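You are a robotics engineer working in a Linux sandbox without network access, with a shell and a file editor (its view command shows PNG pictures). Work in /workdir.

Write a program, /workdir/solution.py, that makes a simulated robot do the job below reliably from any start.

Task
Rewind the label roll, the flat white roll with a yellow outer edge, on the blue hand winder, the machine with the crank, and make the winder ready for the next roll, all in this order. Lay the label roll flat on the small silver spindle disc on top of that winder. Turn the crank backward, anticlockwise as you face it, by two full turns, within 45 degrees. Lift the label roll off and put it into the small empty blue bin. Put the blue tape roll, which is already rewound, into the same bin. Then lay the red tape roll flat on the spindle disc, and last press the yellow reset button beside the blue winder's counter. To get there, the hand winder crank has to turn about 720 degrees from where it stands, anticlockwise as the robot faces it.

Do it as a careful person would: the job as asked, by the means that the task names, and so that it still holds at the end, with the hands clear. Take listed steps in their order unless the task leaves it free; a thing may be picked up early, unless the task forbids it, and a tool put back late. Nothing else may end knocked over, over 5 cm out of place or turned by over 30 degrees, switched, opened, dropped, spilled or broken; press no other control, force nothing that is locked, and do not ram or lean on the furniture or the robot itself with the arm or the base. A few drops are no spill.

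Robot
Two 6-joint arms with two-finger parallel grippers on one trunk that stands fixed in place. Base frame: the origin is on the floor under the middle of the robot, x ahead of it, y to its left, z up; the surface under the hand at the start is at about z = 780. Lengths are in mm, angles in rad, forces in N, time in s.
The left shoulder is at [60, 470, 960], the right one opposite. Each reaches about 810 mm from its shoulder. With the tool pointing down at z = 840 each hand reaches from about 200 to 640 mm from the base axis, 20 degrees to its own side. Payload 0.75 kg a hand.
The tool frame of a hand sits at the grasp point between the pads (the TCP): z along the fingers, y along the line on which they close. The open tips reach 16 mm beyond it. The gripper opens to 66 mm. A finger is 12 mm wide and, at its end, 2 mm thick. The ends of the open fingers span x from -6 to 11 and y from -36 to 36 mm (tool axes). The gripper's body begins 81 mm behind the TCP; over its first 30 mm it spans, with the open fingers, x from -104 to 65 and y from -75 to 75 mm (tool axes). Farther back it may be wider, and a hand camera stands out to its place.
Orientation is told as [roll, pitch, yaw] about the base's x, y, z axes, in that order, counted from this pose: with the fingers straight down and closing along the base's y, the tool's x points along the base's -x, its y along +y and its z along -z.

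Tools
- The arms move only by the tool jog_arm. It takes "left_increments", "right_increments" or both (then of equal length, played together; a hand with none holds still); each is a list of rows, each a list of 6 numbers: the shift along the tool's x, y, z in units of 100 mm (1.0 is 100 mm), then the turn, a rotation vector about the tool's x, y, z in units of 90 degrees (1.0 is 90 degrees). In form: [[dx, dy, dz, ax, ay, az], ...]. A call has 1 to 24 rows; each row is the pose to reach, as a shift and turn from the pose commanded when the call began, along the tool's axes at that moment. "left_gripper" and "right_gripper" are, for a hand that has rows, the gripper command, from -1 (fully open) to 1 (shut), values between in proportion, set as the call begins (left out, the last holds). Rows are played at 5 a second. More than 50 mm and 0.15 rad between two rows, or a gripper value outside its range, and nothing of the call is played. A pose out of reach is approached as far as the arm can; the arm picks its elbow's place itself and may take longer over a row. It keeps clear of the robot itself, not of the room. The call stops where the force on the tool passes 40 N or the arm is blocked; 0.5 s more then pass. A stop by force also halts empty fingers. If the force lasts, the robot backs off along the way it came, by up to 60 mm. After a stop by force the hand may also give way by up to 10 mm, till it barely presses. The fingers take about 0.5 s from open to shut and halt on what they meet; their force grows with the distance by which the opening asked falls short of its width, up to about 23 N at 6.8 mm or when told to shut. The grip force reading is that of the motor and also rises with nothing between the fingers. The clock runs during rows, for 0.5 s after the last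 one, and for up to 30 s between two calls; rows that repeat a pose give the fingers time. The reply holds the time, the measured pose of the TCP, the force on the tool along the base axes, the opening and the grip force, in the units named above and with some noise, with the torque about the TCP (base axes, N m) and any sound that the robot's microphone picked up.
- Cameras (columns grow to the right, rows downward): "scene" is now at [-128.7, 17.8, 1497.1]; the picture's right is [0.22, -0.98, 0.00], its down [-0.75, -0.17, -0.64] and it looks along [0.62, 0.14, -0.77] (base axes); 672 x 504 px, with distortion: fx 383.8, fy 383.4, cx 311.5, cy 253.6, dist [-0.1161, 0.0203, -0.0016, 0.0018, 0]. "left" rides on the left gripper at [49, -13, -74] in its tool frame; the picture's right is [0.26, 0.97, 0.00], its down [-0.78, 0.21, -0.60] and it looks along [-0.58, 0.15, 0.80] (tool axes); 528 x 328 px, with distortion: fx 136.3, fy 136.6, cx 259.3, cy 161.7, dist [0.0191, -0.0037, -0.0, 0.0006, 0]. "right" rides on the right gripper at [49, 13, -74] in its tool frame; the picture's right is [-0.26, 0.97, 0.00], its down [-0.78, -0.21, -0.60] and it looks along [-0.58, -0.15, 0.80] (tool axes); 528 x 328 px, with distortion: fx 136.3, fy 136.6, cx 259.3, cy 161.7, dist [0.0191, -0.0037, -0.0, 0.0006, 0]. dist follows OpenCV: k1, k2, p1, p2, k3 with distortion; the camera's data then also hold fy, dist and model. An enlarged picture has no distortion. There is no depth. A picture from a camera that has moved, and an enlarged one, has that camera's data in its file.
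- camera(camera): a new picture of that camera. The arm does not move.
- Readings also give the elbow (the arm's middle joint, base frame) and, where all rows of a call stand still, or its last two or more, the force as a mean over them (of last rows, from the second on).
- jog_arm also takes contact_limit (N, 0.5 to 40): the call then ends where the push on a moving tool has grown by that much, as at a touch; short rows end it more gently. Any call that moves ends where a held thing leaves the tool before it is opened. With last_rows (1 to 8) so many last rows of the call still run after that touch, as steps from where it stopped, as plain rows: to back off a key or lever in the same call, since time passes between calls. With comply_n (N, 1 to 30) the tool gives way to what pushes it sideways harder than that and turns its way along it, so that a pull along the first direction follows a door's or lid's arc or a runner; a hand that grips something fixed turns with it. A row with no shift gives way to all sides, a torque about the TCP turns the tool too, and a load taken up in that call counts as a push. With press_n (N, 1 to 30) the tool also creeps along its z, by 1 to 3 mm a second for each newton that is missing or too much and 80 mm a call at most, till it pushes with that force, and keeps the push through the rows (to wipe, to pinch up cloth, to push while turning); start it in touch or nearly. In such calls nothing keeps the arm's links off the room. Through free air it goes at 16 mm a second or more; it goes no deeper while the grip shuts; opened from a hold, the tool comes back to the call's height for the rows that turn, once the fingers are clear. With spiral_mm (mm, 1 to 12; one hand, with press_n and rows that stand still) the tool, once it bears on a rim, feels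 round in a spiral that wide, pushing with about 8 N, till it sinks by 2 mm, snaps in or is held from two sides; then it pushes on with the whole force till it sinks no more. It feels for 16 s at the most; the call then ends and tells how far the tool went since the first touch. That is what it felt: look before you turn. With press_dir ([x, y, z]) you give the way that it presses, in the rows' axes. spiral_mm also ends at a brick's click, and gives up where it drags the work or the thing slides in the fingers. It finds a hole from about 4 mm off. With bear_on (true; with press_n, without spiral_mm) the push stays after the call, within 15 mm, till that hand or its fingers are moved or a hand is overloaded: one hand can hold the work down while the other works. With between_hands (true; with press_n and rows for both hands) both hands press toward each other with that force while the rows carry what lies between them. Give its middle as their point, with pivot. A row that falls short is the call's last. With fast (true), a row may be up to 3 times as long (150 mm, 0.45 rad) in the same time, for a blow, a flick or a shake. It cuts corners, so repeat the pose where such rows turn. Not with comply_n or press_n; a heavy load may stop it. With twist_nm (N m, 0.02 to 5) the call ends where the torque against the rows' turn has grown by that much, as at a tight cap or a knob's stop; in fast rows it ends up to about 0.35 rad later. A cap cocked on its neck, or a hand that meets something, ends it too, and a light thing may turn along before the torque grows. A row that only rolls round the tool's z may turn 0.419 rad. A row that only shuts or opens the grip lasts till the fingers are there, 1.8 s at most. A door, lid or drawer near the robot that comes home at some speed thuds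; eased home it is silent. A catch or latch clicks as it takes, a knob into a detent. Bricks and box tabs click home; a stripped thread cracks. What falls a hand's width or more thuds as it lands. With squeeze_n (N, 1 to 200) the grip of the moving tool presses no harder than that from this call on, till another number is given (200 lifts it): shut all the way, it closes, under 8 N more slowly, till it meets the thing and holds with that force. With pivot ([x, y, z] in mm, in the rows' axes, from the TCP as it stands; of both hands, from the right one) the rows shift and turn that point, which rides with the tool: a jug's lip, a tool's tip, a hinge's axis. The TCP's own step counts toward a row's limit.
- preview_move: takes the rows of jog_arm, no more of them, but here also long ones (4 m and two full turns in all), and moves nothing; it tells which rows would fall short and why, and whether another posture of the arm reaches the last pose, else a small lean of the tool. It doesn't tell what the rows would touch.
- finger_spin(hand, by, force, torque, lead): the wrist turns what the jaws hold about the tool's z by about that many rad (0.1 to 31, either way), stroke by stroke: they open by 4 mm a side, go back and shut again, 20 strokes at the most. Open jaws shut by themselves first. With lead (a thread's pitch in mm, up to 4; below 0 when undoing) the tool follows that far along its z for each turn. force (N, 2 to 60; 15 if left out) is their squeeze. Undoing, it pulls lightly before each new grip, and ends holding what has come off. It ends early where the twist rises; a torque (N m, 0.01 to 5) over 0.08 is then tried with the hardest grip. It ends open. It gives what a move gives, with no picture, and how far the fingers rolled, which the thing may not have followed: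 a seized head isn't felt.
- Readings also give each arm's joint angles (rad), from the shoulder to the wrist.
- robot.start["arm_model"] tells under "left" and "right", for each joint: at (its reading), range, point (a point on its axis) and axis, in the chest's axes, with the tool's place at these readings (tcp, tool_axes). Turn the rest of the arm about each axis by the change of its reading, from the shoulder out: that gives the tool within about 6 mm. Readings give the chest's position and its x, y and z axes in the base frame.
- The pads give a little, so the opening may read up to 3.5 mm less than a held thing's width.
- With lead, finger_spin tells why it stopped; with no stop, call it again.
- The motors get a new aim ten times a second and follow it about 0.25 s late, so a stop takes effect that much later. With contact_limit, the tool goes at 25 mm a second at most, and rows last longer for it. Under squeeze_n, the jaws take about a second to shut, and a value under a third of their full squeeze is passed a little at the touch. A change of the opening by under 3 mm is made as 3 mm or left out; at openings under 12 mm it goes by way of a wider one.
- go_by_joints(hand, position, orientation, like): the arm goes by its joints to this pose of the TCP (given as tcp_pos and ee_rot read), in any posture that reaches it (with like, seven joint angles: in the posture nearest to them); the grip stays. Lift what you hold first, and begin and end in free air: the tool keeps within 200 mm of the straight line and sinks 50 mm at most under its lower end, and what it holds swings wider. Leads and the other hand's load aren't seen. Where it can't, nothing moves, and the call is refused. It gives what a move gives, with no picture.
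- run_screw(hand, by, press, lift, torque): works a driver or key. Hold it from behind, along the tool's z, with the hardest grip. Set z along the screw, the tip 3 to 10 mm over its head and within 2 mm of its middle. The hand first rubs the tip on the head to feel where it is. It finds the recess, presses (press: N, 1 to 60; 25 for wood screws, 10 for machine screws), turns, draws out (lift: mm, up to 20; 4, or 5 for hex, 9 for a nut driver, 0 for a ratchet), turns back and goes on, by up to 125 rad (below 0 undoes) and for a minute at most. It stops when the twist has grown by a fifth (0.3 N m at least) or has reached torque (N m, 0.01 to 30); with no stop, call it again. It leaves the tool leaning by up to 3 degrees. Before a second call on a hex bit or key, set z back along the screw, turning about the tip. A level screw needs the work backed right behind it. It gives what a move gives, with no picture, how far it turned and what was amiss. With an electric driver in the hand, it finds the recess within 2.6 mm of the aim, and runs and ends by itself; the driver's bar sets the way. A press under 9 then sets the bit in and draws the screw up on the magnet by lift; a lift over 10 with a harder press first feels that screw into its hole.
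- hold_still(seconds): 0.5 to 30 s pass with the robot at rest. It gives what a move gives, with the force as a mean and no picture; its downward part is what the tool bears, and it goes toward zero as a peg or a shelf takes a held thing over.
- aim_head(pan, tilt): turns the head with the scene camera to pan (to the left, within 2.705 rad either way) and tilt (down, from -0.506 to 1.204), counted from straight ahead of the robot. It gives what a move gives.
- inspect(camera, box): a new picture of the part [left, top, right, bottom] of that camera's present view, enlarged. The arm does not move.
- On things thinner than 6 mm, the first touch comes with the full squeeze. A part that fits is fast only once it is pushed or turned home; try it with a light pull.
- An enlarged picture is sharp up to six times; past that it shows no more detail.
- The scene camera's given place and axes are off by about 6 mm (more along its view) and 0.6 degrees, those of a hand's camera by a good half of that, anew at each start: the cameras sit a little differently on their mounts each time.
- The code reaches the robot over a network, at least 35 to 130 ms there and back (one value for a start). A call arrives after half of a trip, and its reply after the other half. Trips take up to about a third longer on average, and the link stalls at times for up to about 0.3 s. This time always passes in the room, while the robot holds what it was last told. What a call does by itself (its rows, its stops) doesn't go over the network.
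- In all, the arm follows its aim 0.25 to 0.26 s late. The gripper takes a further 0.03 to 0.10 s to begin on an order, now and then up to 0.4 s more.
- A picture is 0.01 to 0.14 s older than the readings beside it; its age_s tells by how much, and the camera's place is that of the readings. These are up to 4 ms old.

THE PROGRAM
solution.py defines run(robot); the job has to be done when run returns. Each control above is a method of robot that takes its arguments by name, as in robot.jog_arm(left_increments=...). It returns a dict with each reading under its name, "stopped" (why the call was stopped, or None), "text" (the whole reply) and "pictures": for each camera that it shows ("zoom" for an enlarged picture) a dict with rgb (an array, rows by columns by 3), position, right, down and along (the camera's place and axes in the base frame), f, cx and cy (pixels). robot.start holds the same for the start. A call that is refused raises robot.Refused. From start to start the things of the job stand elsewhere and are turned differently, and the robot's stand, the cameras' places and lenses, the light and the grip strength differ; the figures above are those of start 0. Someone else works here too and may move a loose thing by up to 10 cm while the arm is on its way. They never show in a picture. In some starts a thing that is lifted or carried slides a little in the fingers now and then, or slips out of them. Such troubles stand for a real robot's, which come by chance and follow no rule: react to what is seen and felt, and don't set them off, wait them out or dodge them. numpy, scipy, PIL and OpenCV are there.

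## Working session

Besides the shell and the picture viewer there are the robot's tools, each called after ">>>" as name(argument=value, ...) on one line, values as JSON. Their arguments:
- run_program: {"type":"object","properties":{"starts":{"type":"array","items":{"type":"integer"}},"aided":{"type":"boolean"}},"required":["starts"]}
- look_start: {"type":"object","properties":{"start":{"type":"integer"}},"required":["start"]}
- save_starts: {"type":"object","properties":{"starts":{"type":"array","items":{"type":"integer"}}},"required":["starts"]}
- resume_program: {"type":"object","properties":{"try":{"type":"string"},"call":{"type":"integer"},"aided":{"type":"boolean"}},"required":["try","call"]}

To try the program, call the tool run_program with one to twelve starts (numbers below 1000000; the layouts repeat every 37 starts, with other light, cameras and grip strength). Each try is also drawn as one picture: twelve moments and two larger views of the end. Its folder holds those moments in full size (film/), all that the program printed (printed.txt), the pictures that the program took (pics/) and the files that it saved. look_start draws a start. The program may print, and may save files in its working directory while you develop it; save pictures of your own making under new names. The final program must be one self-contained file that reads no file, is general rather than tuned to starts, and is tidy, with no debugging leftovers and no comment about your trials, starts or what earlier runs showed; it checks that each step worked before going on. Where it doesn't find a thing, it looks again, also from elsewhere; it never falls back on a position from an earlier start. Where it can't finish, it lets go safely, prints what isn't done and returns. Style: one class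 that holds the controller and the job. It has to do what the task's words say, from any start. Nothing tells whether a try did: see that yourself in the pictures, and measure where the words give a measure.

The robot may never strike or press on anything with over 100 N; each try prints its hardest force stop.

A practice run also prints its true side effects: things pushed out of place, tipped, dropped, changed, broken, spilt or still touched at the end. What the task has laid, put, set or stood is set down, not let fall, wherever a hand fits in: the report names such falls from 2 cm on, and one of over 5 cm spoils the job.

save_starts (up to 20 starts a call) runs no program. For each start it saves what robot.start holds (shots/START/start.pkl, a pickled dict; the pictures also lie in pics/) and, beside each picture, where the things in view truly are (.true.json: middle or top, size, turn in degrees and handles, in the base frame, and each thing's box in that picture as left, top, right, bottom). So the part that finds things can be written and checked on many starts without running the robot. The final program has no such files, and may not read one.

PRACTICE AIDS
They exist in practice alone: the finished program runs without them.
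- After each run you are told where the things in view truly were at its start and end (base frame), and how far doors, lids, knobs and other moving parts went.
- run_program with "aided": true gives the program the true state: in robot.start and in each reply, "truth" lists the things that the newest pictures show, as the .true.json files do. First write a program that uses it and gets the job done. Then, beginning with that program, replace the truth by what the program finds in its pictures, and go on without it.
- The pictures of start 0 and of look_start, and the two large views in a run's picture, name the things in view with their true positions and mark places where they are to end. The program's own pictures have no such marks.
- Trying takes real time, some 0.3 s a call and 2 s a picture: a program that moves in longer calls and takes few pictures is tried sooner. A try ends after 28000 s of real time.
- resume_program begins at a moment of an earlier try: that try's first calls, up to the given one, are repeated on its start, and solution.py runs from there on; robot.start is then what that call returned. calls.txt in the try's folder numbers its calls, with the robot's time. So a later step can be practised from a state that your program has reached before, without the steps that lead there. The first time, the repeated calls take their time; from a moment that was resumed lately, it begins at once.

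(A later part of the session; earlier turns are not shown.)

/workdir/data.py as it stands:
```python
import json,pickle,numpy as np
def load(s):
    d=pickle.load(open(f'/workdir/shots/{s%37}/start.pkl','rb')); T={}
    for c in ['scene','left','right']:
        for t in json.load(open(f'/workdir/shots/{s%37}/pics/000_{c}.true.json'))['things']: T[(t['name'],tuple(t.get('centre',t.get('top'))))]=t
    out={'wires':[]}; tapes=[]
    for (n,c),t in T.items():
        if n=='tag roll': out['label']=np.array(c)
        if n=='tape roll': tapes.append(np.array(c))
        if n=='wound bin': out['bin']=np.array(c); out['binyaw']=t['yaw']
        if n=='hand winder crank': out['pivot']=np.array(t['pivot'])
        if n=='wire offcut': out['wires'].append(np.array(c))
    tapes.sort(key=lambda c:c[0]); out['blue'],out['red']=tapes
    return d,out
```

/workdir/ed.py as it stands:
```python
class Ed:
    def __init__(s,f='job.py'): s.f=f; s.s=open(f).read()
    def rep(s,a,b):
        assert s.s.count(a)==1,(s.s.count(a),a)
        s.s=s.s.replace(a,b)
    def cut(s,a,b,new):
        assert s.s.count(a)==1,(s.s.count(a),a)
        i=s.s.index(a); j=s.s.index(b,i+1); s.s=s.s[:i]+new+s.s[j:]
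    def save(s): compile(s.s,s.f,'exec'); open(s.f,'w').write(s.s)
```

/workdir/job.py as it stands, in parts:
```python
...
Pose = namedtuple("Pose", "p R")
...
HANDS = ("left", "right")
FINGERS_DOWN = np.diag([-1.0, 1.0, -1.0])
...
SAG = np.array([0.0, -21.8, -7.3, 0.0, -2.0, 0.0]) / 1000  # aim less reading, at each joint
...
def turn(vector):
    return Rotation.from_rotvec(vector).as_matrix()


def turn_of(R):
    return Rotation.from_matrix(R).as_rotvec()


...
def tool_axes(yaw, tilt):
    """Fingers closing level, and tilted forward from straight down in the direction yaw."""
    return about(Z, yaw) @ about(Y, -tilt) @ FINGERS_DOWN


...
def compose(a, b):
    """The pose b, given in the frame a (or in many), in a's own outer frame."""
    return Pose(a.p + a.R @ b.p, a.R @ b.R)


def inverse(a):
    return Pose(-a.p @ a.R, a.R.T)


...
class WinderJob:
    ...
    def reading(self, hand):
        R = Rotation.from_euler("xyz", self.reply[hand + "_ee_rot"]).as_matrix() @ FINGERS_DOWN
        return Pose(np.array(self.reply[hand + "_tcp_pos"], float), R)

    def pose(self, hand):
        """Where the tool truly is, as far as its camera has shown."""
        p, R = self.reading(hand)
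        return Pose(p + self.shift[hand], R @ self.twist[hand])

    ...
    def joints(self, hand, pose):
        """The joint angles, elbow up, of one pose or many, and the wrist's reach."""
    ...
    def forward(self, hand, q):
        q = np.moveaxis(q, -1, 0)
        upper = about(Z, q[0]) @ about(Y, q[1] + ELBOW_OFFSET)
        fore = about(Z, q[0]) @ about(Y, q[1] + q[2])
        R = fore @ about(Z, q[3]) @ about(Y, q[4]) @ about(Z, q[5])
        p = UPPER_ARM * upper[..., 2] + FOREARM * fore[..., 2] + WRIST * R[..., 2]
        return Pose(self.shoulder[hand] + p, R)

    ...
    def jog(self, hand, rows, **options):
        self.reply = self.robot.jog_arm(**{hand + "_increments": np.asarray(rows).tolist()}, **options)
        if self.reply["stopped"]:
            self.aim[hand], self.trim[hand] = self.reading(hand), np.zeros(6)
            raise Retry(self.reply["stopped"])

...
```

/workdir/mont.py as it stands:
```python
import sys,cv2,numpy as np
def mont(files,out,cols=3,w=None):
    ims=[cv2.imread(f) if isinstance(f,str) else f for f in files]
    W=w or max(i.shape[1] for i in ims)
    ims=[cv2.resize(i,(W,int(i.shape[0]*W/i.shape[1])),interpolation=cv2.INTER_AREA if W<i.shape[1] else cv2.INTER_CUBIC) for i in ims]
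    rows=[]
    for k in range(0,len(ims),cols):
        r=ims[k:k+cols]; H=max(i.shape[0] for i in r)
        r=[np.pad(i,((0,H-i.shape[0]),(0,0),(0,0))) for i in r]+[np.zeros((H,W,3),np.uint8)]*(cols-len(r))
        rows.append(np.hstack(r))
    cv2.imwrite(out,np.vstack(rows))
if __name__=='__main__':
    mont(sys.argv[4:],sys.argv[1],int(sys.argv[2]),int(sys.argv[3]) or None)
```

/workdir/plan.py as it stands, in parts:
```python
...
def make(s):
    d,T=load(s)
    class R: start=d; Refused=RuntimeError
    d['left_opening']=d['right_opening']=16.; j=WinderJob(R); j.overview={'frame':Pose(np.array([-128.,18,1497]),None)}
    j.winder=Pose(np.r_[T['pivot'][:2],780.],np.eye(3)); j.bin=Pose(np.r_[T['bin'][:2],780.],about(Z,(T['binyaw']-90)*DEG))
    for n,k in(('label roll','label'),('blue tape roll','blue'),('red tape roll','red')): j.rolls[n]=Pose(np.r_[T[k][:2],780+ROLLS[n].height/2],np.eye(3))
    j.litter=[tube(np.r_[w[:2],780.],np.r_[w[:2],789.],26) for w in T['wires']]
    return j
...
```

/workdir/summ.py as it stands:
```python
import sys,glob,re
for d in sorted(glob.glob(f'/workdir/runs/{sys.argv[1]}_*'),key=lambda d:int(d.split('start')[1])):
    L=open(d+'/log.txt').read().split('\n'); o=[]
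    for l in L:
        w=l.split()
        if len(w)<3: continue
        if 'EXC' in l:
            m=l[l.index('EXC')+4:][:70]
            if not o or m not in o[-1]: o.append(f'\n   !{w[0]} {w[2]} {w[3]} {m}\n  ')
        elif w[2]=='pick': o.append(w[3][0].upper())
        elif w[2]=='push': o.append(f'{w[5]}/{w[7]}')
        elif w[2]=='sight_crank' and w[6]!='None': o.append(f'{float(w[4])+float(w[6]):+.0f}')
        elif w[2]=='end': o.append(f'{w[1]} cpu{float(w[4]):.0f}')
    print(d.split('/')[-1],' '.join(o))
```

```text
truly, at the end (base frame, mm): tag roll middle [737.0, 393.0, 957.0], turned 160.0 degrees; hand winder spindle top [740.0, 390.0, 944.0], turned -41.0 degrees; hand winder crank middle [589.0, 385.0, 899.0], turned to -351.8 degrees (shut 0.0, open 360.0); wound bin middle [399.0, -86.0, 815.0], turned -93.0 degrees; tape roll middle [507.0, 56.0, 789.0], turned 98.0 degrees; tape roll middle [625.0, -69.0, 789.0], turned 110.0 degrees; hand winder reset button middle [616.0, 165.0, 860.0], slid to -0.0 (shut 0.0, open 6.0); hand winder spindle middle [740.0, 390.0, 939.0], turned to -2110.7 degrees (shut 0.0, open 360.0); wire offcut middle [390.0, 260.0, 784.0], turned -1.0 degrees; wire offcut middle [344.0, 395.0, 784.0], turned 58.0 degrees; wire offcut middle [475.0, 157.0, 784.0], turned -111.0 degrees; coil winding bench second drawer middle [517.0, 290.0, 627.0], slid to 0.0 (shut 0.0, open 340.0); slot liner former power switch middle [614.0, -410.0, 842.0], turned to 0.0 degrees (shut 0.0, open 90.0); slot liner former start button middle [616.0, -700.0, 848.0], slid to -0.0 (shut 0.0, open 6.0); coil winder start button middle [566.0, 760.0, 845.0], slid to -0.0 (shut 0.0, open 6.0); slot liner former guard middle [738.0, -455.0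, 978.0], turned to -0.0 degrees (shut 0.0, open 95.0)
truly, parts that move: hand winder crank turns from 0 (shut) to 360 (open) degrees: -0 at the start, -352 to -0 on the way, -351.8 at the end; hand winder reset button slides from 0 (shut) to 6 (open) mm: -0 at the start, -0 to -0 on the way, -0 at the end; slot liner former power switch turns from 0 (shut) to 90 (open) degrees: 0 at the start, 0 to 0 on the way, 0 at the end; coil winder start button slides from 0 (shut) to 6 (open) mm: -0 at the start, -0 to -0 on the way, -0 at the end; hand winder spindle turns from 0 (shut) to 360 (open) degrees: -0 at the start, -2111.7 to -0 on the way, -2110.7 at the end; coil winder reset button slides from 0 (shut) to 6 (open) mm: -0 at the start, -0 to -0 on the way, -0 at the end; slot liner former start button slides from 0 (shut) to 6 (open) mm: -0 at the start, -0 to -0 on the way, -0 at the end; slot liner former guard turns from 0 (shut) to 95 (open) degrees: -0 at the start, -0 to -0 on the way, -0 at the end
A step went wrong: the left hand does not get where it should
p / 100, turn_of(R) / (np.pi / 2)] for p, R in rows])
                                   ~~~~~~~^^^
  File "/workdir/job.py", line 104, in turn_of
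    return Rotation.from_matrix(R).as_rotvec()
           ~~~~~~~~~~~~~~~~~~~~^^^
  File "scipy/spatial/transform/_rotation.pyx", line 1143, in scipy.spatial.transform._rotation.Rotation.from_matrix
ValueError: Non-positive determinant (left-handed or null coordinate frame) in rotation matrix 0: [[ 0.1 -0.1  0.1]
 [-0.1  0.1 -0.1]
 [ 0.1 -0.1  0.1]].

start 62: the program ran to its end; ended at 165 s after 106 calls; force stops 0; side effects: hand winder crank is still touched; picture: runs/015_start62/film.png
truly, at the start (base frame, mm): tag roll middle [323.0, 69.0, 793.0], turned -165.0 degrees; hand winder spindle top [690.0, 340.0, 944.0], turned -90.0 degrees; hand winder crank middle [539.0, 340.0, 900.0], turned to -0.0 degrees (shut 0.0, open 360.0); wound bin middle [366.0, -115.0, 815.0], turned -180.0 degrees; tape roll middle [493.0, -49.0, 789.0], turned -1.0 degrees; tape roll middle [594.0, -96.0, 789.0], turned 77.0 degrees; hand winder reset button middle [566.0, 115.0, 860.0], slid to -0.0 (shut 0.0, open 6.0); wire offcut middle [315.0, 345.0, 784.0], turned 58.0 degrees; wire offcut middle [361.0, 210.0, 784.0], turned -1.0 degrees; slot liner former power switch middle [564.0, -460.0, 842.0], turned to 0.0 degrees (shut 0.0, open 90.0); slot liner former guard middle [688.0, -505.0, 978.0], turned to -0.0 degrees (shut 0.0, open 95.0); wire offcut middle [446.0, 107.0, 784.0], turned -111.0 degrees; hand winder spindle middle [690.0, 340.0, 939.0], turned to -0.0 degrees (shut 0.0, open 360.0)
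truly, at the end (base frame, mm): tag roll middle [691.0, 343.0, 957.0], turned -2.0 degrees; hand winder spindle top [690.0, 340.0, 944.0], turned -26.0 degrees; hand winder crank middle [539.0, 334.0, 899.0], turned to -349.4 degrees (shut 0.0, open 360.0); wound bin middle [366.0, -115.0, 815.0], turned -180.0 degrees; tape roll middle [493.0, -49.0, 789.0], turned -1.0 degrees; tape roll middle [594.0, -96.0, 789.0], turned 77.0 degrees; hand winder reset button middle [566.0, 115.0, 860.0], slid to -0.0 (shut 0.0, open 6.0); hand winder spindle middle [690.0, 340.0, 939.0], turned to -2096.2 degrees (shut 0.0, open 360.0); wire offcut middle [361.0, 210.0, 784.0], turned -1.0 degrees; wire offcut middle [315.0, 345.0, 784.0], turned 58.0 degrees; wire offcut middle [446.0, 107.0, 784.0], turned -111.0 degrees; slot liner former power switch middle [564.0, -460.0, 842.0], turned to 0.0 degrees (shut 0.0, open 90.0); coil winding bench second drawer middle [467.0, 240.0, 627.0], slid to 0.0 (shut 0.0, open 340.0); slot liner former guard middle [688.0, -505.0, 978.0], turned to -0.0 degrees (shut 0.0, open 95.0); slot liner former start button middle [566.0, -750.0, 848.0], slid to -0.0 (shut 0.0, open 6.0); coil winder start button middle [516.0, 710.0, 845.0], slid to -0.0 (shut 0.0, open 6.0)
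truly, parts that move: hand winder crank turns from 0 (shut) to 360 (open) degrees: -0 at the start, -350.3 to 0.2 on the way, -349.4 at the end; hand winder reset button slides from 0 (shut) to 6 (open) mm: -0 at the start, -0 to -0 on the way, -0 at the end; slot liner former power switch turns from 0 (shut) to 90 (open) degrees: 0 at the start, 0 to 0 on the way, 0 at the end; slot liner former guard turns from 0 (shut) to 95 (open) degrees: -0 at the start, -0 to -0 on the way, -0 at the end; hand winder spindle turns from 0 (shut) to 360 (open) degrees: -0 at the start, -2101.7 to 1.4 on the way, -2096.2 at the end; coil winder start button slides from 0 (shut) to 6 (open) mm: -0 at the start, -0 to -0 on the way, -0 at the end; coil winder reset button slides from 0 (shut) to 6 (open) mm: -0 at the start, -0 to -0 on the way, -0 at the end; slot liner former start button slides from 0 (shut) to 6 (open) mm: -0 at the start, -0 to -0 on the way, -0 at the end
.jog(hand, [np.r_[p / 100, turn_of(R) / (np.pi / 2)] for p, R in rows])
                                   ~~~~~~~^^^
  File "/workdir/job.py", line 104, in turn_of
    return Rotation.from_matrix(R).as_rotvec()
           ~~~~~~~~~~~~~~~~~~~~^^^
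  File "scipy/spatial/transform/_rotation.pyx", line 1143, in scipy.spatial.transform._rotation.Rotation.from_matrix
ValueError: Non-positive determinant (left-handed or null coordinate frame) in rotation matrix 0: [[0. 0. 0.]
 [0. 0. 0.]
 [0. 0. 0.]].

start 67: the program ran to its end; ended at 603 s after 412 calls; force stops 1, the hardest at 40 N; side effects: none; picture: runs/015_start67/film.png
truly, at the start (base frame, mm): tag roll middle [345.0, 99.0, 793.0], turned 57.0 degrees; hand winder spindle top [690.0, 340.0, 944.0], turned -90.0 degrees; hand winder crank middle [539.0, 340.0, 900.0], turned to -0.0 degrees (shut 0.0, open 360.0); wound bin middle [367.0, -106.0, 815.0], turned -85.0 degrees; tape roll middle [533.0, 7.0, 789.0], turned -174.0 degrees; tape roll middle [565.0, -99.0, 789.0], turned 162.0 degrees; hand winder reset button middle [566.0, 115.0, 860.0], slid to -0.0 (shut 0.0, open 6.0); wire offcut middle [395.0, 236.0, 784.0], turned -1.0 degrees; wire offcut middle [349.0, 371.0, 784.0], turned 58.0 degrees; slot liner former power switch middle [564.0, -460.0, 842.0], turned to 0.0 degrees (shut 0.0, open 90.0); wire offcut middle [480.0, 133.0, 784.0], turned -111.0 degrees; slot liner former guard middle [688.0, -505.0, 978.0], turned to -0.0 degrees (shut 0.0, open 95.0)
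truly, at the end (base frame, mm): tag roll middle [410.0, -92.0, 797.0], turned -178.0 degrees; hand winder spindle top [690.0, 340.0, 944.0], turned -16.0 degrees; hand winder crank middle [539.0, 333.0, 899.0], turned to -707.7 degrees (shut 0.0, open 360.0); wound bin middle [366.0, -107.0, 815.0], turned -84.0 degrees; tape roll middle [333.0, -137.0, 793.0], turned 90.0 degrees; tape roll middle [689.0, 343.0, 953.0], turned -149.0 degrees; hand winder reset button middle [566.0, 115.0, 860.0], slid to -0.0 (shut 0.0, open 6.0); wire offcut middle [349.0, 371.0, 784.0], turned 58.0 degrees; slot liner former power switch middle [564.0, -460.0, 842.0], turned to 0.0 degrees (shut 0.0, open 90.0); bobbin middle [386.0, 745.0, 800.0], turned 180.0 degrees; coil winder start button middle [516.0, 710.0, 845.0], slid to -0.0 (shut 0.0, open 6.0); wire offcut middle [395.0, 236.0, 784.0], turned -1.0 degrees; slot liner former guard middle [688.0, -505.0, 978.0], turned to -0.0 degrees (shut 0.0, open 95.0); slot liner former start button middle [566.0, -750.0, 848.0], slid to -0.0 (shut 0.0, open 6.0); coil winder reset button middle [516.0, 780.0, 845.0], slid to -0.0 (shut 0.0, open 6.0); slot liner former creasing roller middle [710.0, -500.0, 950.0], turned to 0.0 degrees (shut 0.0, open 360.0)
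truly, parts that move: hand winder crank turns from 0 (shut) to 360 (open) degrees: -0 at the start, -707.9 to -0 on the way, -707.7 at the end; hand winder reset button slides from 0 (shut) to 6 (open) mm: -0 at the start, -0 to 6 on the way, -0 at the end; slot liner former power switch turns from 0 (shut) to 90 (open) degrees: 0 at the start, 0 to 0 on the way, 0 at the end; slot liner former guard turns from 0 (shut) to 95 (open) degrees: -0 at the start, -0 to -0 on the way, -0 at the end; coil winder start button slides from 0 (shut) to 6 (open) mm: -0 at the start, -0 to -0 on the way, -0 at the end; coil winder reset button slides from 0 (shut) to 6 (open) mm: -0 at the start, -0 to -0 on the way, -0 at the end; hand winder spindle turns from 0 (shut) to 360 (open) degrees: -0 at the start, -4247.4 to -0 on the way, -4246 at the end; slot liner former start button slides from 0 (shut) to 6 (open) mm: -0 at the start, -0 to -0 on the way, -0 at the end
A step went wrong: stopped in row 5 (left hand): the held thing left the tool; the commanded pose is now the measured one
A step went wrong: the left arm falls short of its way
A step went wrong: stopped in row 6 (left hand): the force on the tool passed its limit at 40 N (the readings are from after the stop); the commanded pose is now the measured one
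A step went wrong: the left arm falls short of its way
The job is done.

start 60: the program ran to its end; ended at 625 s after 391 calls; force stops 0; side effects: none; picture: runs/015_start60/film.png
truly, at the start (base frame, mm): tag roll middle [347.0, 89.0, 793.0], turned 5.0 degrees; hand winder spindle top [690.0, 340.0, 944.0], turned -90.0 degrees; hand winder crank middle [539.0, 340.0, 900.0], turned to -0.0 degrees (shut 0.0, open 360.0); wound bin middle [393.0, -100.0, 815.0], turned 160.0 degrees; tape roll middle [552.0, 10.0, 789.0], turned 180.0 degrees; tape roll middle [661.0, -99.0, 789.0], turned -67.0 degrees; hand winder reset button middle [566.0, 115.0, 860.0], slid to -0.0 (shut 0.0, open 6.0); wire offcut middle [371.0, 345.0, 784.0], turned 58.0 degrees; slot liner former power switch middle [564.0, -460.0, 842.0], turned to 0.0 degrees (shut 0.0, open 90.0); wire offcut middle [417.0, 210.0, 784.0], turned -1.0 degrees; slot liner former guard middle [688.0, -505.0, 978.0], turned to -0.0 degrees (shut 0.0, open 95.0)
truly, at the end (base frame, mm): tag roll middle [368.0, -136.0, 797.0], turned 93.0 degrees; hand winder spindle top [690.0, 340.0, 944.0], turned -66.0 degrees; hand winder crank middle [539.0, 338.0, 900.0], turned to -716.1 degrees (shut 0.0, open 360.0); wound bin middle [394.0, -100.0, 815.0], turned 160.0 degrees; tape roll middle [431.0, -75.0, 793.0], turned 125.0 degrees; tape roll middle [692.0, 345.0, 953.0], turned 59.0 degrees; hand winder reset button middle [566.0, 115.0, 860.0], slid to -0.0 (shut 0.0, open 6.0); wire offcut middle [371.0, 345.0, 784.0], turned 58.0 degrees; slot liner former power switch middle [564.0, -460.0, 842.0], turned to 0.0 degrees (shut 0.0, open 90.0); coil winder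 start button middle [516.0, 710.0, 845.0], slid to -0.0 (shut 0.0, open 6.0); bobbin middle [386.0, 745.0, 800.0], turned 180.0 degrees; slot liner former guard middle [688.0, -505.0, 978.0], turned to -0.0 degrees (shut 0.0, open 95.0); coil winder reset button middle [516.0, 780.0, 845.0], slid to -0.0 (shut 0.0, open 6.0); slot liner former creasing roller middle [710.0, -500.0, 950.0], turned to 0.0 degrees (shut 0.0, open 360.0); wire offcut middle [417.0, 210.0, 784.0], turned -1.0 degrees; bobbin middle [378.0, 830.0, 800.0], turned -154.0 degrees
truly, parts that move: hand winder crank turns from 0 (shut) to 360 (open) degrees: -0 at the start, -716.1 to -0 on the way, -716.1 at the end; hand winder reset button slides from 0 (shut) to 6 (open) mm: -0 at the start, -0 to 6 on the way, -0 at the end; slot liner former power switch turns from 0 (shut) to 90 (open) degrees: 0 at the start, 0 to 0 on the way, 0 at the end; slot liner former guard turns from 0 (shut) to 95 (open) degrees: -0 at the start, -0 to -0 on the way, -0 at the end; coil winder start button slides from 0 (shut) to 6 (open) mm: -0 at the start, -0 to -0 on the way, -0 at the end; coil winder reset button slides from 0 (shut) to 6 (open) mm: -0 at the start, -0 to -0 on the way, -0 at the end; hand winder spindle turns from 0 (shut) to 360 (open) degrees: -0 at the start, -4296.3 to 0.1 on the way, -4296.3 at the end; slot liner former start button slides from 0 (shut) to 6 (open) mm: -0 at the start, -0 to -0 on the way, -0 at the end
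A step went wrong: the left arm falls short of its way
A step went wrong: the left arm falls short of its way
A step went wrong: the left arm falls short of its way
A step went wrong: the left arm falls short of its way
A step went wrong: stopped in row 5 (left hand): the held thing left the tool; the commanded pose is now the measured one
A step went wrong: stopped in row 5 (left hand): the held thing left the tool; the commanded pose is now the measured one
The job is done.

start 51: the program ran to its end; ended at 608 s after 411 calls; force stops 0; side effects: none; picture: runs/015_start51/film.png
truly, at the start (base frame, mm): tag roll middle [331.0, 84.0, 793.0], turned 77.0 degrees; hand winder spindle top [690.0, 390.0, 944.0], turned -90.0 degrees; hand winder crank middle [539.0, 390.0, 900.0], turned to -0.0 degrees (shut 0.0, open 360.0); wound bin middle [372.0, -87.0, 815.0], turned 93.0 degrees; tape roll middle [525.0, 108.0, 789.0], turned 164.0 degrees; tape roll middle [583.0, -65.0, 789.0], turned -106.0 degrees; hand winder reset button middle [566.0, 165.0, 860.0], slid to -0.0 (shut 0.0, open 6.0); wire offcut middle [346.0, 260.0, 784.0], turned -1.0 degrees; wire offcut middle [300.0, 395.0, 784.0], turned 58.0 degrees; wire offcut middle [431.0, 157.0, 784.0], turned -111.0 degrees; slot liner former power switch middle [564.0, -410.0, 842.0], turned to 0.0 degrees (shut 0.0, open 90.0); slot liner former guard middle [688.0, -455.0, 978.0], turned to -0.0 degrees (shut 0.0, open 95.0)
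truly, at the end (base frame, mm): tag roll middle [320.0, -79.0, 797.0], turned -135.0 degrees; hand winder spindle top [690.0, 390.0, 944.0], turned -156.0 degrees; hand winder crank middle [539.0, 397.0, 899.0], turned to -731.0 degrees (shut 0.0, open 360.0); wound bin middle [368.0, -83.0, 815.0], turned 95.0 degrees; tape roll middle [405.0, -88.0, 793.0], turned 93.0 degrees; tape roll middle [691.0, 394.0, 953.0], turned -57.0 degrees; hand winder reset button middle [566.0, 165.0, 860.0], slid to -0.0 (shut 0.0, open 6.0); wire offcut middle [300.0, 395.0, 784.0], turned 58.0 degrees; slot liner former power switch middle [564.0, -410.0, 842.0], turned to 0.0 degrees (shut 0.0, open 90.0); wire offcut middle [346.0, 260.0, 784.0], turned -1.0 degrees; coil winder start button middle [516.0, 760.0, 845.0], slid to -0.0 (shut 0.0, open 6.0); slot liner former guard middle [688.0, -455.0, 978.0], turned to -0.0 degrees (shut 0.0, open 95.0); bobbin middle [386.0, 795.0, 800.0], turned 180.0 degrees; hand winder spindle middle [690.0, 390.0, 939.0], turned to -4386.2 degrees (shut 0.0, open 360.0); slot liner former creasing roller middle [710.0, -450.0, 950.0], turned to 0.0 degrees (shut 0.0, open 360.0); slot lining bench first drawer middle [467.0, -590.0, 627.0], slid to 0.0 (shut 0.0, open 340.0)
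truly, parts that move: hand winder crank turns from 0 (shut) to 360 (open) degrees: -0 at the start, -731 to -0 on the way, -731 at the end; hand winder reset button slides from 0 (shut) to 6 (open) mm: -0 at the start, -0 to 6 on the way, -0 at the end; slot liner former power switch turns from 0 (shut) to 90 (open) degrees: 0 at the start, 0 to 0 on the way, 0 at the end; slot liner former guard turns from 0 (shut) to 95 (open) degrees: -0 at the start, -0 to -0 on the way, -0 at the end; coil winder start button slides from 0 (shut) to 6 (open) mm: -0 at the start, -0 to -0 on the way, -0 at the end; hand winder spindle turns from 0 (shut) to 360 (open) degrees: -0 at the start, -4386.2 to -0 on the way, -4386.2 at the end; coil winder reset button slides from 0 (shut) to 6 (open) mm: -0 at the start, -0 to -0 on the way, -0 at the end; slot liner former start button slides from 0 (shut) to 6 (open) mm: -0 at the start, -0 to -0 on the way, -0 at the end
A step went wrong: the left arm falls short of its way
A step went wrong: the left arm falls short of its way
A step went wrong: the blue tape roll is not where it was
The job is done.

start 73: the program ran to its end; ended at 565 s after 387 calls; force stops 1, the hardest at 40 N; side effects: none; picture: runs/015_start73/film.png
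truly, at the start (base frame, mm): tag roll middle [315.0, 55.0, 793.0], turned 82.0 degrees; hand winder spindle top [690.0, 340.0, 944.0], turned -90.0 degrees; hand winder crank middle [539.0, 340.0, 900.0], turned to -0.0 degrees (shut 0.0, open 360.0); wound bin middle [411.0, -107.0, 815.0], turned -103.0 degrees; tape roll middle [534.0, 56.0, 789.0], turned -38.0 degrees; tape roll middle [609.0, -83.0, 789.0], turned 48.0 degrees; hand winder reset button middle [566.0, 115.0, 860.0], slid to -0.0 (shut 0.0, open 6.0); wire offcut middle [345.0, 210.0, 784.0], turned -1.0 degrees; wire offcut middle [299.0, 345.0, 784.0], turned 58.0 degrees; wire offcut middle [430.0, 107.0, 784.0], turned -111.0 degrees; slot liner former power switch middle [564.0, -460.0, 842.0], turned to 0.0 degrees (shut 0.0, open 90.0); slot liner former guard middle [688.0, -505.0, 978.0], turned to -0.0 degrees (shut 0.0, open 95.0)
truly, at the end (base frame, mm): tag roll middle [457.0, -107.0, 797.0], turned 148.0 degrees; hand winder spindle top [690.0, 340.0, 944.0], turned -55.0 degrees; hand winder crank middle [539.0, 336.0, 900.0], turned to -714.1 degrees (shut 0.0, open 360.0); wound bin middle [410.0, -120.0, 815.0], turned -97.0 degrees; tape roll middle [374.0, -143.0, 793.0], turned -50.0 degrees; tape roll middle [691.0, 345.0, 953.0], turned 81.0 degrees; hand winder reset button middle [566.0, 115.0, 860.0], slid to -0.0 (shut 0.0, open 6.0); wire offcut middle [299.0, 345.0, 784.0], turned 58.0 degrees; slot liner former power switch middle [564.0, -460.0, 842.0], turned to 0.0 degrees (shut 0.0, open 90.0); bobbin middle [386.0, 745.0, 800.0], turned 180.0 degrees; coil winder start button middle [516.0, 710.0, 845.0], slid to -0.0 (shut 0.0, open 6.0); slot liner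 former guard middle [688.0, -505.0, 978.0], turned to -0.0 degrees (shut 0.0, open 95.0); wire offcut middle [345.0, 210.0, 784.0], turned -1.0 degrees; coil winder reset button middle [516.0, 780.0, 845.0], slid to -0.0 (shut 0.0, open 6.0); slot liner former creasing roller middle [710.0, -500.0, 950.0], turned to 0.0 degrees (shut 0.0, open 360.0); bobbin middle [378.0, 830.0, 800.0], turned -154.0 degrees
truly, parts that move: hand winder crank turns from 0 (shut) to 360 (open) degrees: -0 at the start, -714.1 to -0 on the way, -714.1 at the end; hand winder reset button slides from 0 (shut) to 6 (open) mm: -0 at the start, -0 to 6 on the way, -0 at the end; slot liner former power switch turns from 0 (shut) to 90 (open) degrees: 0 at the start, 0 to 0 on the way, 0 at the end; slot liner former guard turns from 0 (shut) to 95 (open) degrees: -0 at the start, -0 to -0 on the way, -0 at the end; coil winder start button slides from 0 (shut) to 6 (open) mm: -0 at the start, -0 to -0 on the way, -0 at the end; coil winder reset button slides from 0 (shut) to 6 (open) mm: -0 at the start, -0 to -0 on the way, -0 at the end; hand winder spindle turns from 0 (shut) to 360 (open) degrees: -0 at the start, -4284.5 to -0 on the way, -4284.5 at the end; slot liner former start button slides from 0 (shut) to 6 (open) mm: -0 at the start, -0 to -0 on the way, -0 at the end
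A step went wrong: the left arm falls short of its way
A step went wrong: stopped in row 2 (left hand): the force on the tool passed its limit at 40 N (the readings are from after the stop); the commanded pose is now the measured one
A step went wrong: the left arm falls short of its way
A step went wrong: the right arm falls short of its way
A step went wrong: the left arm falls short of its way
The job is done.
```

```bash
cd /workdir; python3 - <<'E'
from ed import Ed
e=Ed()
e.cut("        for first in range(1, len(aims), 24):\n            rows = [compose","            p, R = compose(inverse(self.aim[hand]), self.reading(hand))",'''        for first in range(1, len(aims), 24):
            part = aims[first:first + 24]
            rows = [compose(inverse(self.aim[hand]), aim) for aim in part]
            self.jog(hand, [np.r_[p / 100, turn_of(R) / (np.pi / 2)] for p, R in rows])
            self.aim[hand] = part[-1]
''')
e.save()
E
cat > t27.py <<'E'
"""kinematic mock: checks rows and aim bookkeeping"""
import plan
from off import *
j=plan.make(22); rng=np.random.default_rng(1)
class M:
    Refused=RuntimeError
    def __init__(s): s.aim={h:j.reading(h) for h in HANDS}; s.n=0; s.mx=np.zeros(2)
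    def jog_arm(s,**k):
        h=[h for h in HANDS if h+'_increments' in k][0]; rows=np.array(k[h+'_increments']); assert 1<=len(rows)<=24
        a=s.aim[h]; last=a
        for r in rows:
            P=compose(a,Pose(r[:3]*100,turn(r[3:]*np.pi/2))); d=compose(inverse(last),P); s.mx=np.maximum(s.mx,[np.linalg.norm(d.p),np.linalg.norm(turn_of(d.R))]); last=P
        s.aim[h]=last; s.n+=1; rep=dict(j.reply); q=j.joints(h,last)[0]; t=j.forward(h,q-SAG)
        rep[h+'_tcp_pos']=t.p; rep[h+'_ee_rot']=Rotation.from_matrix(t.R@FINGERS_DOWN).as_euler('xyz'); rep['stopped']=None; return rep
j.robot=m=M()
for i in range(150):
    P=Pose(np.array([400,200,950.])+rng.uniform(-80,80,3),tool_axes(rng.uniform(-1,1),rng.uniform(0,.6)))
    (j.travel if i%10==0 else j.move)('left',P)
print(m.n,m.mx,np.abs(j.aim['left'].R@j.aim['left'].R.T-np.eye(3)).max(),j.aim['left'].p-m.aim['left'].p,j.pose('left').p-P.p)
E
python3 t27.py; python3 summ.py 015
```

```text
150 [34.88  0.13] 3.3306690738754696e-15 [-0. -0.  0.] [-2.16  0.31  0.93]
015_start22 L 13.4/42 -2 +2 +1 +0 
   !c102 wind #21 Retry('the left arm falls short of its way') []
   -3 -1 +2 +0 
   !c151 wind #28 Retry('the left arm falls short of its way') []
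   -1 +3 +0 L 26.8/50 L 34.7/36 37.4/70 
   !c281 bring #49 Retry('the right arm falls short of its way') []
   B 34.7/36 38.9/70 
   !c327 put #55 ValueError('Non-positive determinant (left-handed or null coordinate f
   t483 cpu101
015_start46 L 10.0/42 -6 +0 +2 +0 -5 
   !c109 stroke #22 ValueError('Non-positive determinant (left-handed or null coordinate f
   t175 cpu38
015_start51 L 10.8/42 +3 -3 +1 +0 +1 
   !c104 stroke #22 Retry('the left arm falls short of its way') []
   -3 +5 +8 -3 
   !c155 bring #29 Retry('the left arm falls short of its way') []
   L 21.1/50 L 34.0/36 47.2/70 B 
   !c245 pick #44 Retry('the blue tape roll is not where it was') ['[0.17 0.41]', '[0.10
   B 18.9/50 B 32.5/36 20.5/70 R 18.9/50 R 11.6/42 15.7/23 t608 cpu132
015_start53 L 10.6/42 -5 +1 +4 +0 -3 
   !c108 wind #22 Retry('the left hand does not get where it should') ['[0.72 1.00]', '[
   
   !c109 withdraw #22 ValueError('Non-positive determinant (left-handed or null coordinate f
   t173 cpu40
015_start58 L 12.8/42 -1 +2 +2 +0 -5 
   !c102 wind #22 Retry('the left arm falls short of its way') ['[0.60 0.96]', '[0.64 0.
   +0 +2 +1 +1 L 32.0/36 
   !c199 push #37 Retry('the left arm falls short of its way') []
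   36.5/36 39.5/70 B 33.1/36 30.6/70 R 16.5/50 R 8.8/42 16.7/23 t553 cpu117
015_start60 L 10.2/42 -2 +5 +1 +0 -1 
   !c104 wind #22 Retry('the left arm falls short of its way') ['[0.61 0.51]', '[0.62 0.
   -2 -2 +0 +1 +0 
   !c156 wind #30 Retry('the left arm falls short of its way') ['[0.71 0.98]', '[0.66 0.
   -2 L 34.9/36 39.9/70 
   !c223 put #41 Retry('the left arm falls short of its way') []
   B 35.8/36 39.2/70 
   !c268 put #47 Retry('the left arm falls short of its way') []
   R 24.3/50 R 
   !c321 put #56 Retry('stopped in row 5 (left hand): the held thing left the tool; the
   R 
   !c334 pick #59 Retry('stopped in row 5 (left hand): the held thing left the tool; the
   R 13.6/42 17.5/23 t625 cpu134
015_start62 L 12.0/42 -2 -1 -2 +4 -2 
   !c106 stroke #22 ValueError('Non-positive determinant (left-handed or null coordinate f
   t165 cpu38
015_start65 L 12.5/42 -2 +1 +4 -0 -2 
   !c101 wind #22 Retry('the left arm falls short of its way') ['[0.75 0.85]', '[0.60 0.
   +0 +0 +1 +0 
   !c152 bring #29 Retry('the left arm falls short of its way') []
   +1 L 12.5/50 L 35.0/36 36.7/70 B 16.2/50 B 35.3/36 38.7/70 R 
   !c343 pick #59 Retry('stopped in row 5 (right hand): the held thing left the tool; th
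   R 13.1/50 R 8.5/42 14.4/23 t635 cpu139
015_start67 L 
   !c34 put #12 Retry('stopped in row 5 (left hand): the held thing left the tool; the
   L 10.2/42 +3 -1 +5 -3 +1 
   !c117 wind #26 Retry('the left arm falls short of its way') ['[0.58 0.57]', '[0.67 0.
   
   !c119 withdraw #26 Retry('stopped in row 6 (left hand): the force on the tool passed its 
   +0 +2 +4 +4 
   !c170 wind #33 Retry('the left arm falls short of its way') []
   L 19.3/50 L 35.5/36 42.9/70 B 15.9/50 B 34.0/36 41.0/70 R 19.6/50 R 11.4/42 15.6/23 t603 cpu131
015_start69 L 7.2/42 -3 +2 +1 -0 -2 
   !c107 stroke #22 ValueError('Non-positive determinant (left-handed or null coordinate f
   t183 cpu36
015_start73 L 10.1/42 +1 +1 -0 +0 -2 
   !c104 wind #22 Retry('the left arm falls short of its way') ['[0.70 0.71]', '[0.60 0.
   
   !c107 bring #22 Retry('stopped in row 2 (left hand): the force on the tool passed its 
   -2 +1 -0 +1 +5 
   !c160 wind #30 Retry('the left arm falls short of its way') ['[0.52 0.86]', '[0.50 0.
   -1 L 20.1/50 L 33.8/36 37.9/70 
   !c257 put #46 Retry('the right arm falls short of its way') []
   B 35.4/36 37.9/70 
   !c303 put #52 Retry('the left arm falls short of its way') []
   R 17.0/50 R 8.6/42 14.7/23 t565 cpu125
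015_start92 L 11.8/42 -2 +1 -0 -1 +0 
   !c106 wind #22 Retry('the left arm falls short of its way') ['[0.61 0.75]', '[0.68 0.
   -1 +2 -0 -0 
   !c155 bring #29 Retry('the left arm falls short of its way') []
   L 25.4/50 L 35.8/36 40.5/70 
   !c240 bring #41 ValueError('Non-positive determinant (left-handed or null coordinate f
   t371 cpu72
```

```bash
cd /workdir; grep -h "sweep\|sight_crank\|corr l" runs/015_start22/log.txt | sed -n 5,32p | cut -c1-170; cat bins.py; python3 bins.py 015
```

```text
c40 t62    corr l [-0.1 -0.2 0.0] [-0.4 -0.1 -0.2] shift [-9.0 12.4 -7.2] tw [-0.7 4.3 -1.2]
c60 t89   corr l [-2.9 4.7 3.6] [1.1 2.9 -0.9] shift [-14.8 19.3 -2.5] tw [-0.8 3.7 1.9]
c62 t92   corr l [0.7 -1.6 0.7] [0.2 -0.1 0.2] shift [-14.1 17.8 -1.8] tw [-1.1 3.8 1.8]
c62 t92   sight_crank #18 -2 truth -0.1 [0.76 0.67 0.74 0.76 0.75 0.77 0.76]
c66 t99   sweep [-2 28] lean [65 34] err [0.2 0.0 1.2] F [18 -12 -0] q [-0.84 1.12 0.93]
c67 t101   sweep [28 59] lean [34 3] err [-0.9 2.3 1.7] F [19 -7 1] q [-0.41 0.59 0.71]
c68 t104   sweep [59 90] lean [3 -27] err [-4.2 9.2 -4.8] F [-6 7 5] q [1.04 0.41 -0.64]
c73 t111   corr l [-3.4 1.3 0.9] [-0.6 -1.3 0.3] shift [-17.5 19.1 -0.9] tw [-1.1 3.4 0.4]
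c73 t111   sight_crank #19 90 truth -87.9 [0.80 0.67 0.62 0.77 0.67 0.79 0.76]
c76 t117   sweep [90 110] lean [60 40] err [-0.6 2.2 -1.9] F [11 -9 -1] q [-0.97 1.07 1.04]
c77 t118   sweep [110 130] lean [40 20] err [-1.1 -1.3 -1.3] F [8 -9 -0] q [-0.81 0.73 1.05]
c78 t120   sweep [130 150] lean [20 0] err [-1.2 -1.1 -0.3] F [13 -8 -1] q [-0.52 0.37 0.87]
c83 t126   corr l [2.9 1.0 0.2] [0.3 -0.0 0.2] shift [-14.6 20.1 -0.7] tw [-1.4 3.5 0.4]
c83 t126   sight_crank #20 152 truth -151.1 [0.76 0.53 0.69 0.63 0.74 0.76 0.77]
c86 t131   sweep [152 172] lean [55 36] err [0.1 0.6 -0.0] F [14 -11 -9] q [-0.93 1.03 1.11]
c87 t133   sweep [172 191] lean [36 17] err [-0.9 0.5 0.8] F [7 -7 -4] q [-0.77 0.73 1.12]
c88 t134   sweep [191 210] lean [17 -2] err [-1.3 2.2 1.0] F [7 -6 -3] q [-0.50 0.42 0.97]
c93 t140   corr l [0.7 0.2 0.2] [-0.1 0.6 -0.6] shift [-13.9 20.3 -0.5] tw [-1.0 3.4 1.1]
c93 t140   sight_crank #21 210 truth -210.0 [0.80 0.66 0.66 0.75 0.77 0.78 0.79]
c96 t146   sweep [210 240] lean [55 25] err [-0.9 3.6 -2.7] F [12 -10 -6] q [-0.76 1.02 1.07]
c97 t148   sweep [240 270] lean [25 -5] err [-1.3 2.0 -2.6] F [13 -9 -6] q [-0.37 0.55 0.89]
c98 t151   sweep [270 300] lean [-5 -35] err [-2.3 6.5 -9.0] F [10 -0 -9] q [1.11 0.37 -0.45]
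c109 t174   corr l [-1.1 4.5 1.9] [0.6 1.8 -0.6] shift [-13.0 19.1 -4.2] tw [-0.9 3.7 0.6]
c111 t176   corr l [-0.8 -1.1 1.1] [0.1 -0.4 -0.1] shift [-13.8 18.0 -3.0] tw [-1.1 3.4 0.4]
c111 t176   sight_crank #25 282 truth -284.8 [0.81 0.72 0.73 0.78 0.73 0.83 0.81]
c115 t184   sweep [282 313] lean [55 24] err [0.2 -0.3 -2.3] F [17 -15 -7] q [-0.69 1.10 0.93]
c116 t186   sweep [313 344] lean [24 -7] err [-0.7 1.1 0.5] F [16 -10 -4] q [-0.19 0.62 0.63]
c117 t189   sweep [344 375] lean [-7 -38] err [-4.2 1.8 -6.4] F [-1 1 -0] q [1.12 0.53 -0.56]
import pickle,glob,sys,numpy as np
# true bin place over time, by picture
for d in sorted(glob.glob(f'runs/{sys.argv[1]}_start*'),key=lambda d:int(d.split('start')[1])):
    last=None;o=''
    for f in sorted(glob.glob(d+'/raw/*.pkl')):
        raw,st,tr=pickle.load(open(f,'rb'))
        for t in tr or []:
            if t['name']=='wound bin':
                c=np.array(t['centre'][:2]+[t['yaw']])
                if last is not None and np.abs((c-last+180)%360-180).max()>1.5: o+=f" #{raw['k']}{raw['cam'][0]}{((c-last+180)%360-180).astype(int)}"
                last=c
    print(d.split('/')[1],o)
015_start22  #50s[ 4 -1  1]
015_start46 
015_start51  #42s[-4  4  2]
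015_start53 
015_start58  #38s[-4 -1 -1] #42s[-1 -3  0] #48s[-2 -9  3]
015_start60 
015_start62 
015_start65  #46s[  -4 -124  -93]
015_start67  #46s[0 2 1] #57s[-1 -3  0]
015_start69 
015_start73  #47s[2 2 1] #53s[ -3 -15   5]
015_start92 
```

```bash
cd /workdir; cat lg.py; python3 lg.py 015 65 195 275 'find_roll|NOPE' | cut -c1-210
```

```text
import sys,re,glob
# lg.py run start from to [pattern-to-drop]
L=open(glob.glob(f'/workdir/runs/{sys.argv[1]}_start{sys.argv[2]}/log.txt')[0]).read().split('\n')
a,b=int(sys.argv[3]),int(sys.argv[4]); drop=sys.argv[5] if len(sys.argv)>5 else 'NOTHING'
for l in L:
    m=re.match(r'c(\d+) ',l)
    if m and a<=int(m[1])<=b and not re.search(drop,l):
        l=re.sub(r" \['\[.*","",l); l=re.sub(r' t\d+ +',' ',l); l=re.sub(r' truth \{.*','',l); print(l[:150])
c195 move l [398 118 822] err [-0.0 0.6 0.0] 0.2d n 1 F [-2 1 4]
c196 move l [398 118 818] err [1.0 0.4 0.4] 0.1d n 1 F [4 -2 6]
c197 move l [398 118 814] err [2.0 -0.3 4.1] 0.5d n 1 F [4 2 11]
c198 move l [398 118 810] err [2.5 -0.7 7.6] 0.8d n 1 F [0 4 15]
c199 move l [398 118 806] err [3.0 -0.9 7.5] 0.9d n 1 F [-0 5 16]
c200 push #39 got 12.5 of 50
c201 gap l 28 -> 27.6
c202 move l [401 116 833] err [0.8 -0.3 1.0] 0.2d n 1 F [-2 2 -10]
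c203 move l [402 116 869] err [0.8 -0.7 0.4] 0.2d n 1 F [-1 2 -9]
c203 bring label roll bin
c204 travel l [320 500 1000] err [-1.6 -1.3 5.8] tilt 15 q [0.18 -0.48 2.25 -0.08 1.11 0.08] r315 trim [1 10 3 -2 -2 -0]
c206 find_bin #40 [362 -91 780][-0 0 -103]
c206 destinations #40 bin[360 -43]0+13/0 bin[385 -49]0+8/0 bench[361 118]14+0/1 bench[400 87]15+0/4 bench[526 -155]6+260/0 bench[527 -105]10+32/0 benc
c206 pick label roll
c207 gap r 39 -> 39.0
c208 travel r [323 137 866] err [-1.6 -2.2 -3.4] tilt 30 q [1.16 0.87 0.95 0.03 0.80 -0.09] r563 trim [-1 2 -8 1 3 1]
c209 corr r [-0.0 3.2 2.6] [0.7 0.8 0.0] shift [0.9 3.4 3.1] tw [-0.9 -0.4 0.5]
c210 move r [323 137 837] err [0.1 1.7 0.1] 0.4d n 1 F [4 7 5]
c214 move r [323 137 837] err [-1.3 1.0 -0.1] 0.6d n 4 F [0 3 -7]
c215 corr r [0.9 -0.4 -0.1] [-0.4 0.2 -0.0] shift [1.9 3.0 3.0] tw [-0.9 -0.0 0.5]
c216 move r [323 137 837] err [0.8 0.1 0.1] 0.4d n 1 F [13 29 -5]
c217 move r [323 137 806] err [-1.8 -0.0 1.0] 0.5d n 1 F [-6 -14 3]
c218 gap r 0 -> 16.0
c219 move r [323 137 856] err [1.9 -0.6 -2.6] 0.5d n 1 F [-1 -3 -9]
c219 put 
c220 load #43 [0.89 0.90] d [0.2 -2.6 0.4] [0.1 -1.2 -0.0] grip [0.1 39.0 13.8] gap 16.0
c220 vantage #43 [30 -60 0]
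c221 travel r [364 -131 897] err [3.7 -0.1 5.9] tilt 29 q [0.63 0.33 1.77 0.58 0.95 -1.62] r428 trim [1 -7 2 2 1 -1]
c222 load #44 [0.87 0.84] d [-0.5 0.2 0.0] [0.6 -0.9 -0.0] grip [0.8 38.9 13.4] gap 16.0
c222 corr r [-3.2 6.1 3.3] [1.9 0.3 -0.8] shift [-1.3 9.1 6.3] tw [-0.1 -1.9 1.1]
c222 sight_well #44 [0.48 0.10 0.07 0.66 0.67 0.67 0.67]
c223 move r [333 -70 896] err [-0.3 0.1 1.7] 0.4d n 1 F [-11 -13 -1]
c224 move r [333 -70 885] err [-0.1 1.2 1.8] 0.6d n 1 F [5 2 6]
c225 load #45 [0.87 0.77] d [0.1 -0.2 0.1] [-0.4 0.8 0.0] grip [0.5 39.0 13.5] gap 16.0
c225 corr r [-0.5 0.1 0.6] [0.2 -0.0 -0.1] shift [-1.8 9.2 7.0] tw [0.1 -2.1 1.2]
c225 still_there #45 [0.73]
c226 move r [333 -71 886] err [-0.1 -1.0 -0.5] 0.3d n 1 F [-13 -11 -1]
c227 move r [333 -71 880] err [0.9 0.6 1.0] 0.1d n 1 F [4 3 6]
c228 move r [333 -71 874] err [0.6 0.8 1.3] 0.2d n 1 F [4 2 7]
c229 move r [333 -71 868] err [0.6 0.6 0.6] 0.4d n 1 F [4 4 6]
c230 move r [333 -71 862] err [0.7 0.7 1.0] 0.2d n 1 F [3 3 6]
c231 move r [333 -71 856] err [1.1 0.7 0.7] 0.3d n 1 F [4 3 5]
c232 move r [333 -71 850] err [0.4 0.3 1.0] 0.1d n 1 F [4 3 6]
c233 push #45 got 35.0 of 36
c234 move r [348 -62 850] err [-1.2 -1.1 -0.3] 0.3d n 1 F [-14 -13 3]
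c235 move r [348 -62 846] err [-0.1 0.0 0.1] 0.3d n 1 F [-13 -12 3]
c236 move r [348 -62 842] err [1.0 1.1 -0.2] 0.2d n 1 F [1 2 4]
c237 move r [348 -62 838] err [0.4 0.4 0.7] 0.2d n 1 F [3 3 5]
c238 move r [348 -62 834] err [0.7 0.6 0.3] 0.2d n 1 F [3 4 5]
c239 move r [348 -62 830] err [1.1 0.3 0.8] 0.3d n 1 F [4 3 5]
c240 move r [348 -62 826] err [0.2 0.3 0.4] 0.1d n 1 F [4 3 5]
c241 move r [348 -62 822] err [-0.2 -0.1 0.5] 0.3d n 1 F [4 4 5]
c242 move r [348 -62 818] err [0.3 -0.5 0.6] 0.2d n 1 F [3 3 5]
c243 move r [348 -62 814] err [0.5 0.2 1.1] 0.1d n 1 F [4 3 5]
c244 move r [348 -62 810] err [0.2 1.4 3.7] 0.3d n 1 F [4 1 8]
c245 move r [348 -62 806] err [0.5 1.6 7.3] 0.5d n 1 F [-6 -4 13]
c246 push #45 got 36.7 of 70
c247 gap r 30 -> 30.0
c248 move r [349 -59 833] err [3.9 2.9 -17.6] 1.8d n 1 F [-11 -9 1]
c249 move r [353 -56 850] err [5.7 1.0 -32.0] 0.7d n 1 F [-12 -9 3]
c249 bring label roll bin
c251 travel r [320 -500 1000] err [15.7 440.7 -176.0] tilt 15 q [1.07 0.60 1.55 -0.32 0.94 1.33] r473 trim [-40 -40 40 40 40 -40]
c253 find_bin #46 [355 -213 780][0 -0 165]
c253 bring blue tape roll bin
c253 destinations #46 bin[322 -183]0+131/2 bench[359 -2]8+0/0 bench[409 -3]9+0/0 bench[360 48]9+0/0 bench[388 -53]8+0/0 bench[459 -4]9+0/0 bench[410 4
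c253 pick blue tape roll
c254 gap l 36 -> 35.6
c255 travel l [524 -2 864] err [-1.1 2.1 -3.8] tilt 38 q [-0.83 0.81 1.12 0.25 0.60 -0.49] r543 trim [-1 0 -5 3 2 -3]
c256 corr l [-7.0 3.3 -3.2] [0.3 1.6 0.0] shift [-7.4 -2.6 0.3] tw [-2.0 0.5 2.0]
c257 move l [524 -2 831] err [-0.4 -0.8 -1.1] 0.2d n 1 F [-14 17 4]
c258 move l [524 -2 831] err [0.5 -0.8 -2.1] 0.3d n 1 F [10 -12 -6]
c259 corr l [-0.6 -0.4 -1.0] [0.0 0.1 0.0] shift [-8.1 -3.0 -0.7] tw [-2.0 0.5 2.0]
c261 move l [524 -2 831] err [0.1 -0.2 -0.4] 0.3d n 2 F [-4 3 -8]
c263 move l [524 -2 804] err [-0.0 -0.8 0.3] 0.3d n 2 F [4 -5 4]
c264 gap l 0 -> 16.4
c265 move l [524 -2 854] err [-0.3 1.5 -5.1] 0.5d n 1 F [-2 3 -9]
c265 put 
c266 load #49 [0.77 0.89] d [1.1 2.4 0.3] [0.1 -1.9 0.0] grip [-0.7 -32.1 13.8] gap 15.6
c267 travel l [417 -78 853] err [-2.3 -0.4 -0.8] tilt 36 q [-1.03 0.82 1.12 0.28 0.60 -0.55] r542 trim [-0 -11 1 4 -3 0]
c268 load #50 [0.77 0.86] d [0.4 0.3 -0.7] [0.3 0.0 0.0] grip [-1.1 -32.4 14.7] gap 15.6
c270 move l [416 -78 839] err [-0.3 -0.3 1.3] 0.1d n 2 F [-12 22 2]
c271 move l [416 -78 822] err [-0.5 -1.2 0.0] 0.5d n 1 F [1 2 4]
c272 move l [416 -78 818] err [-0.1 0.4 0.5] 0.3d n 1 F [-13 21 3]
c273 move l [416 -78 814] err [1.1 0.4 0.8] 0.2d n 1 F [2 -3 4]
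c274 move l [416 -78 810] err [0.0 -0.6 1.1] 0.4d n 1 F [4 -6 6]
c275 move l [416 -78 806] err [-1.4 0.1 -0.3] 0.3d n 1 F [-11 16 4]
```

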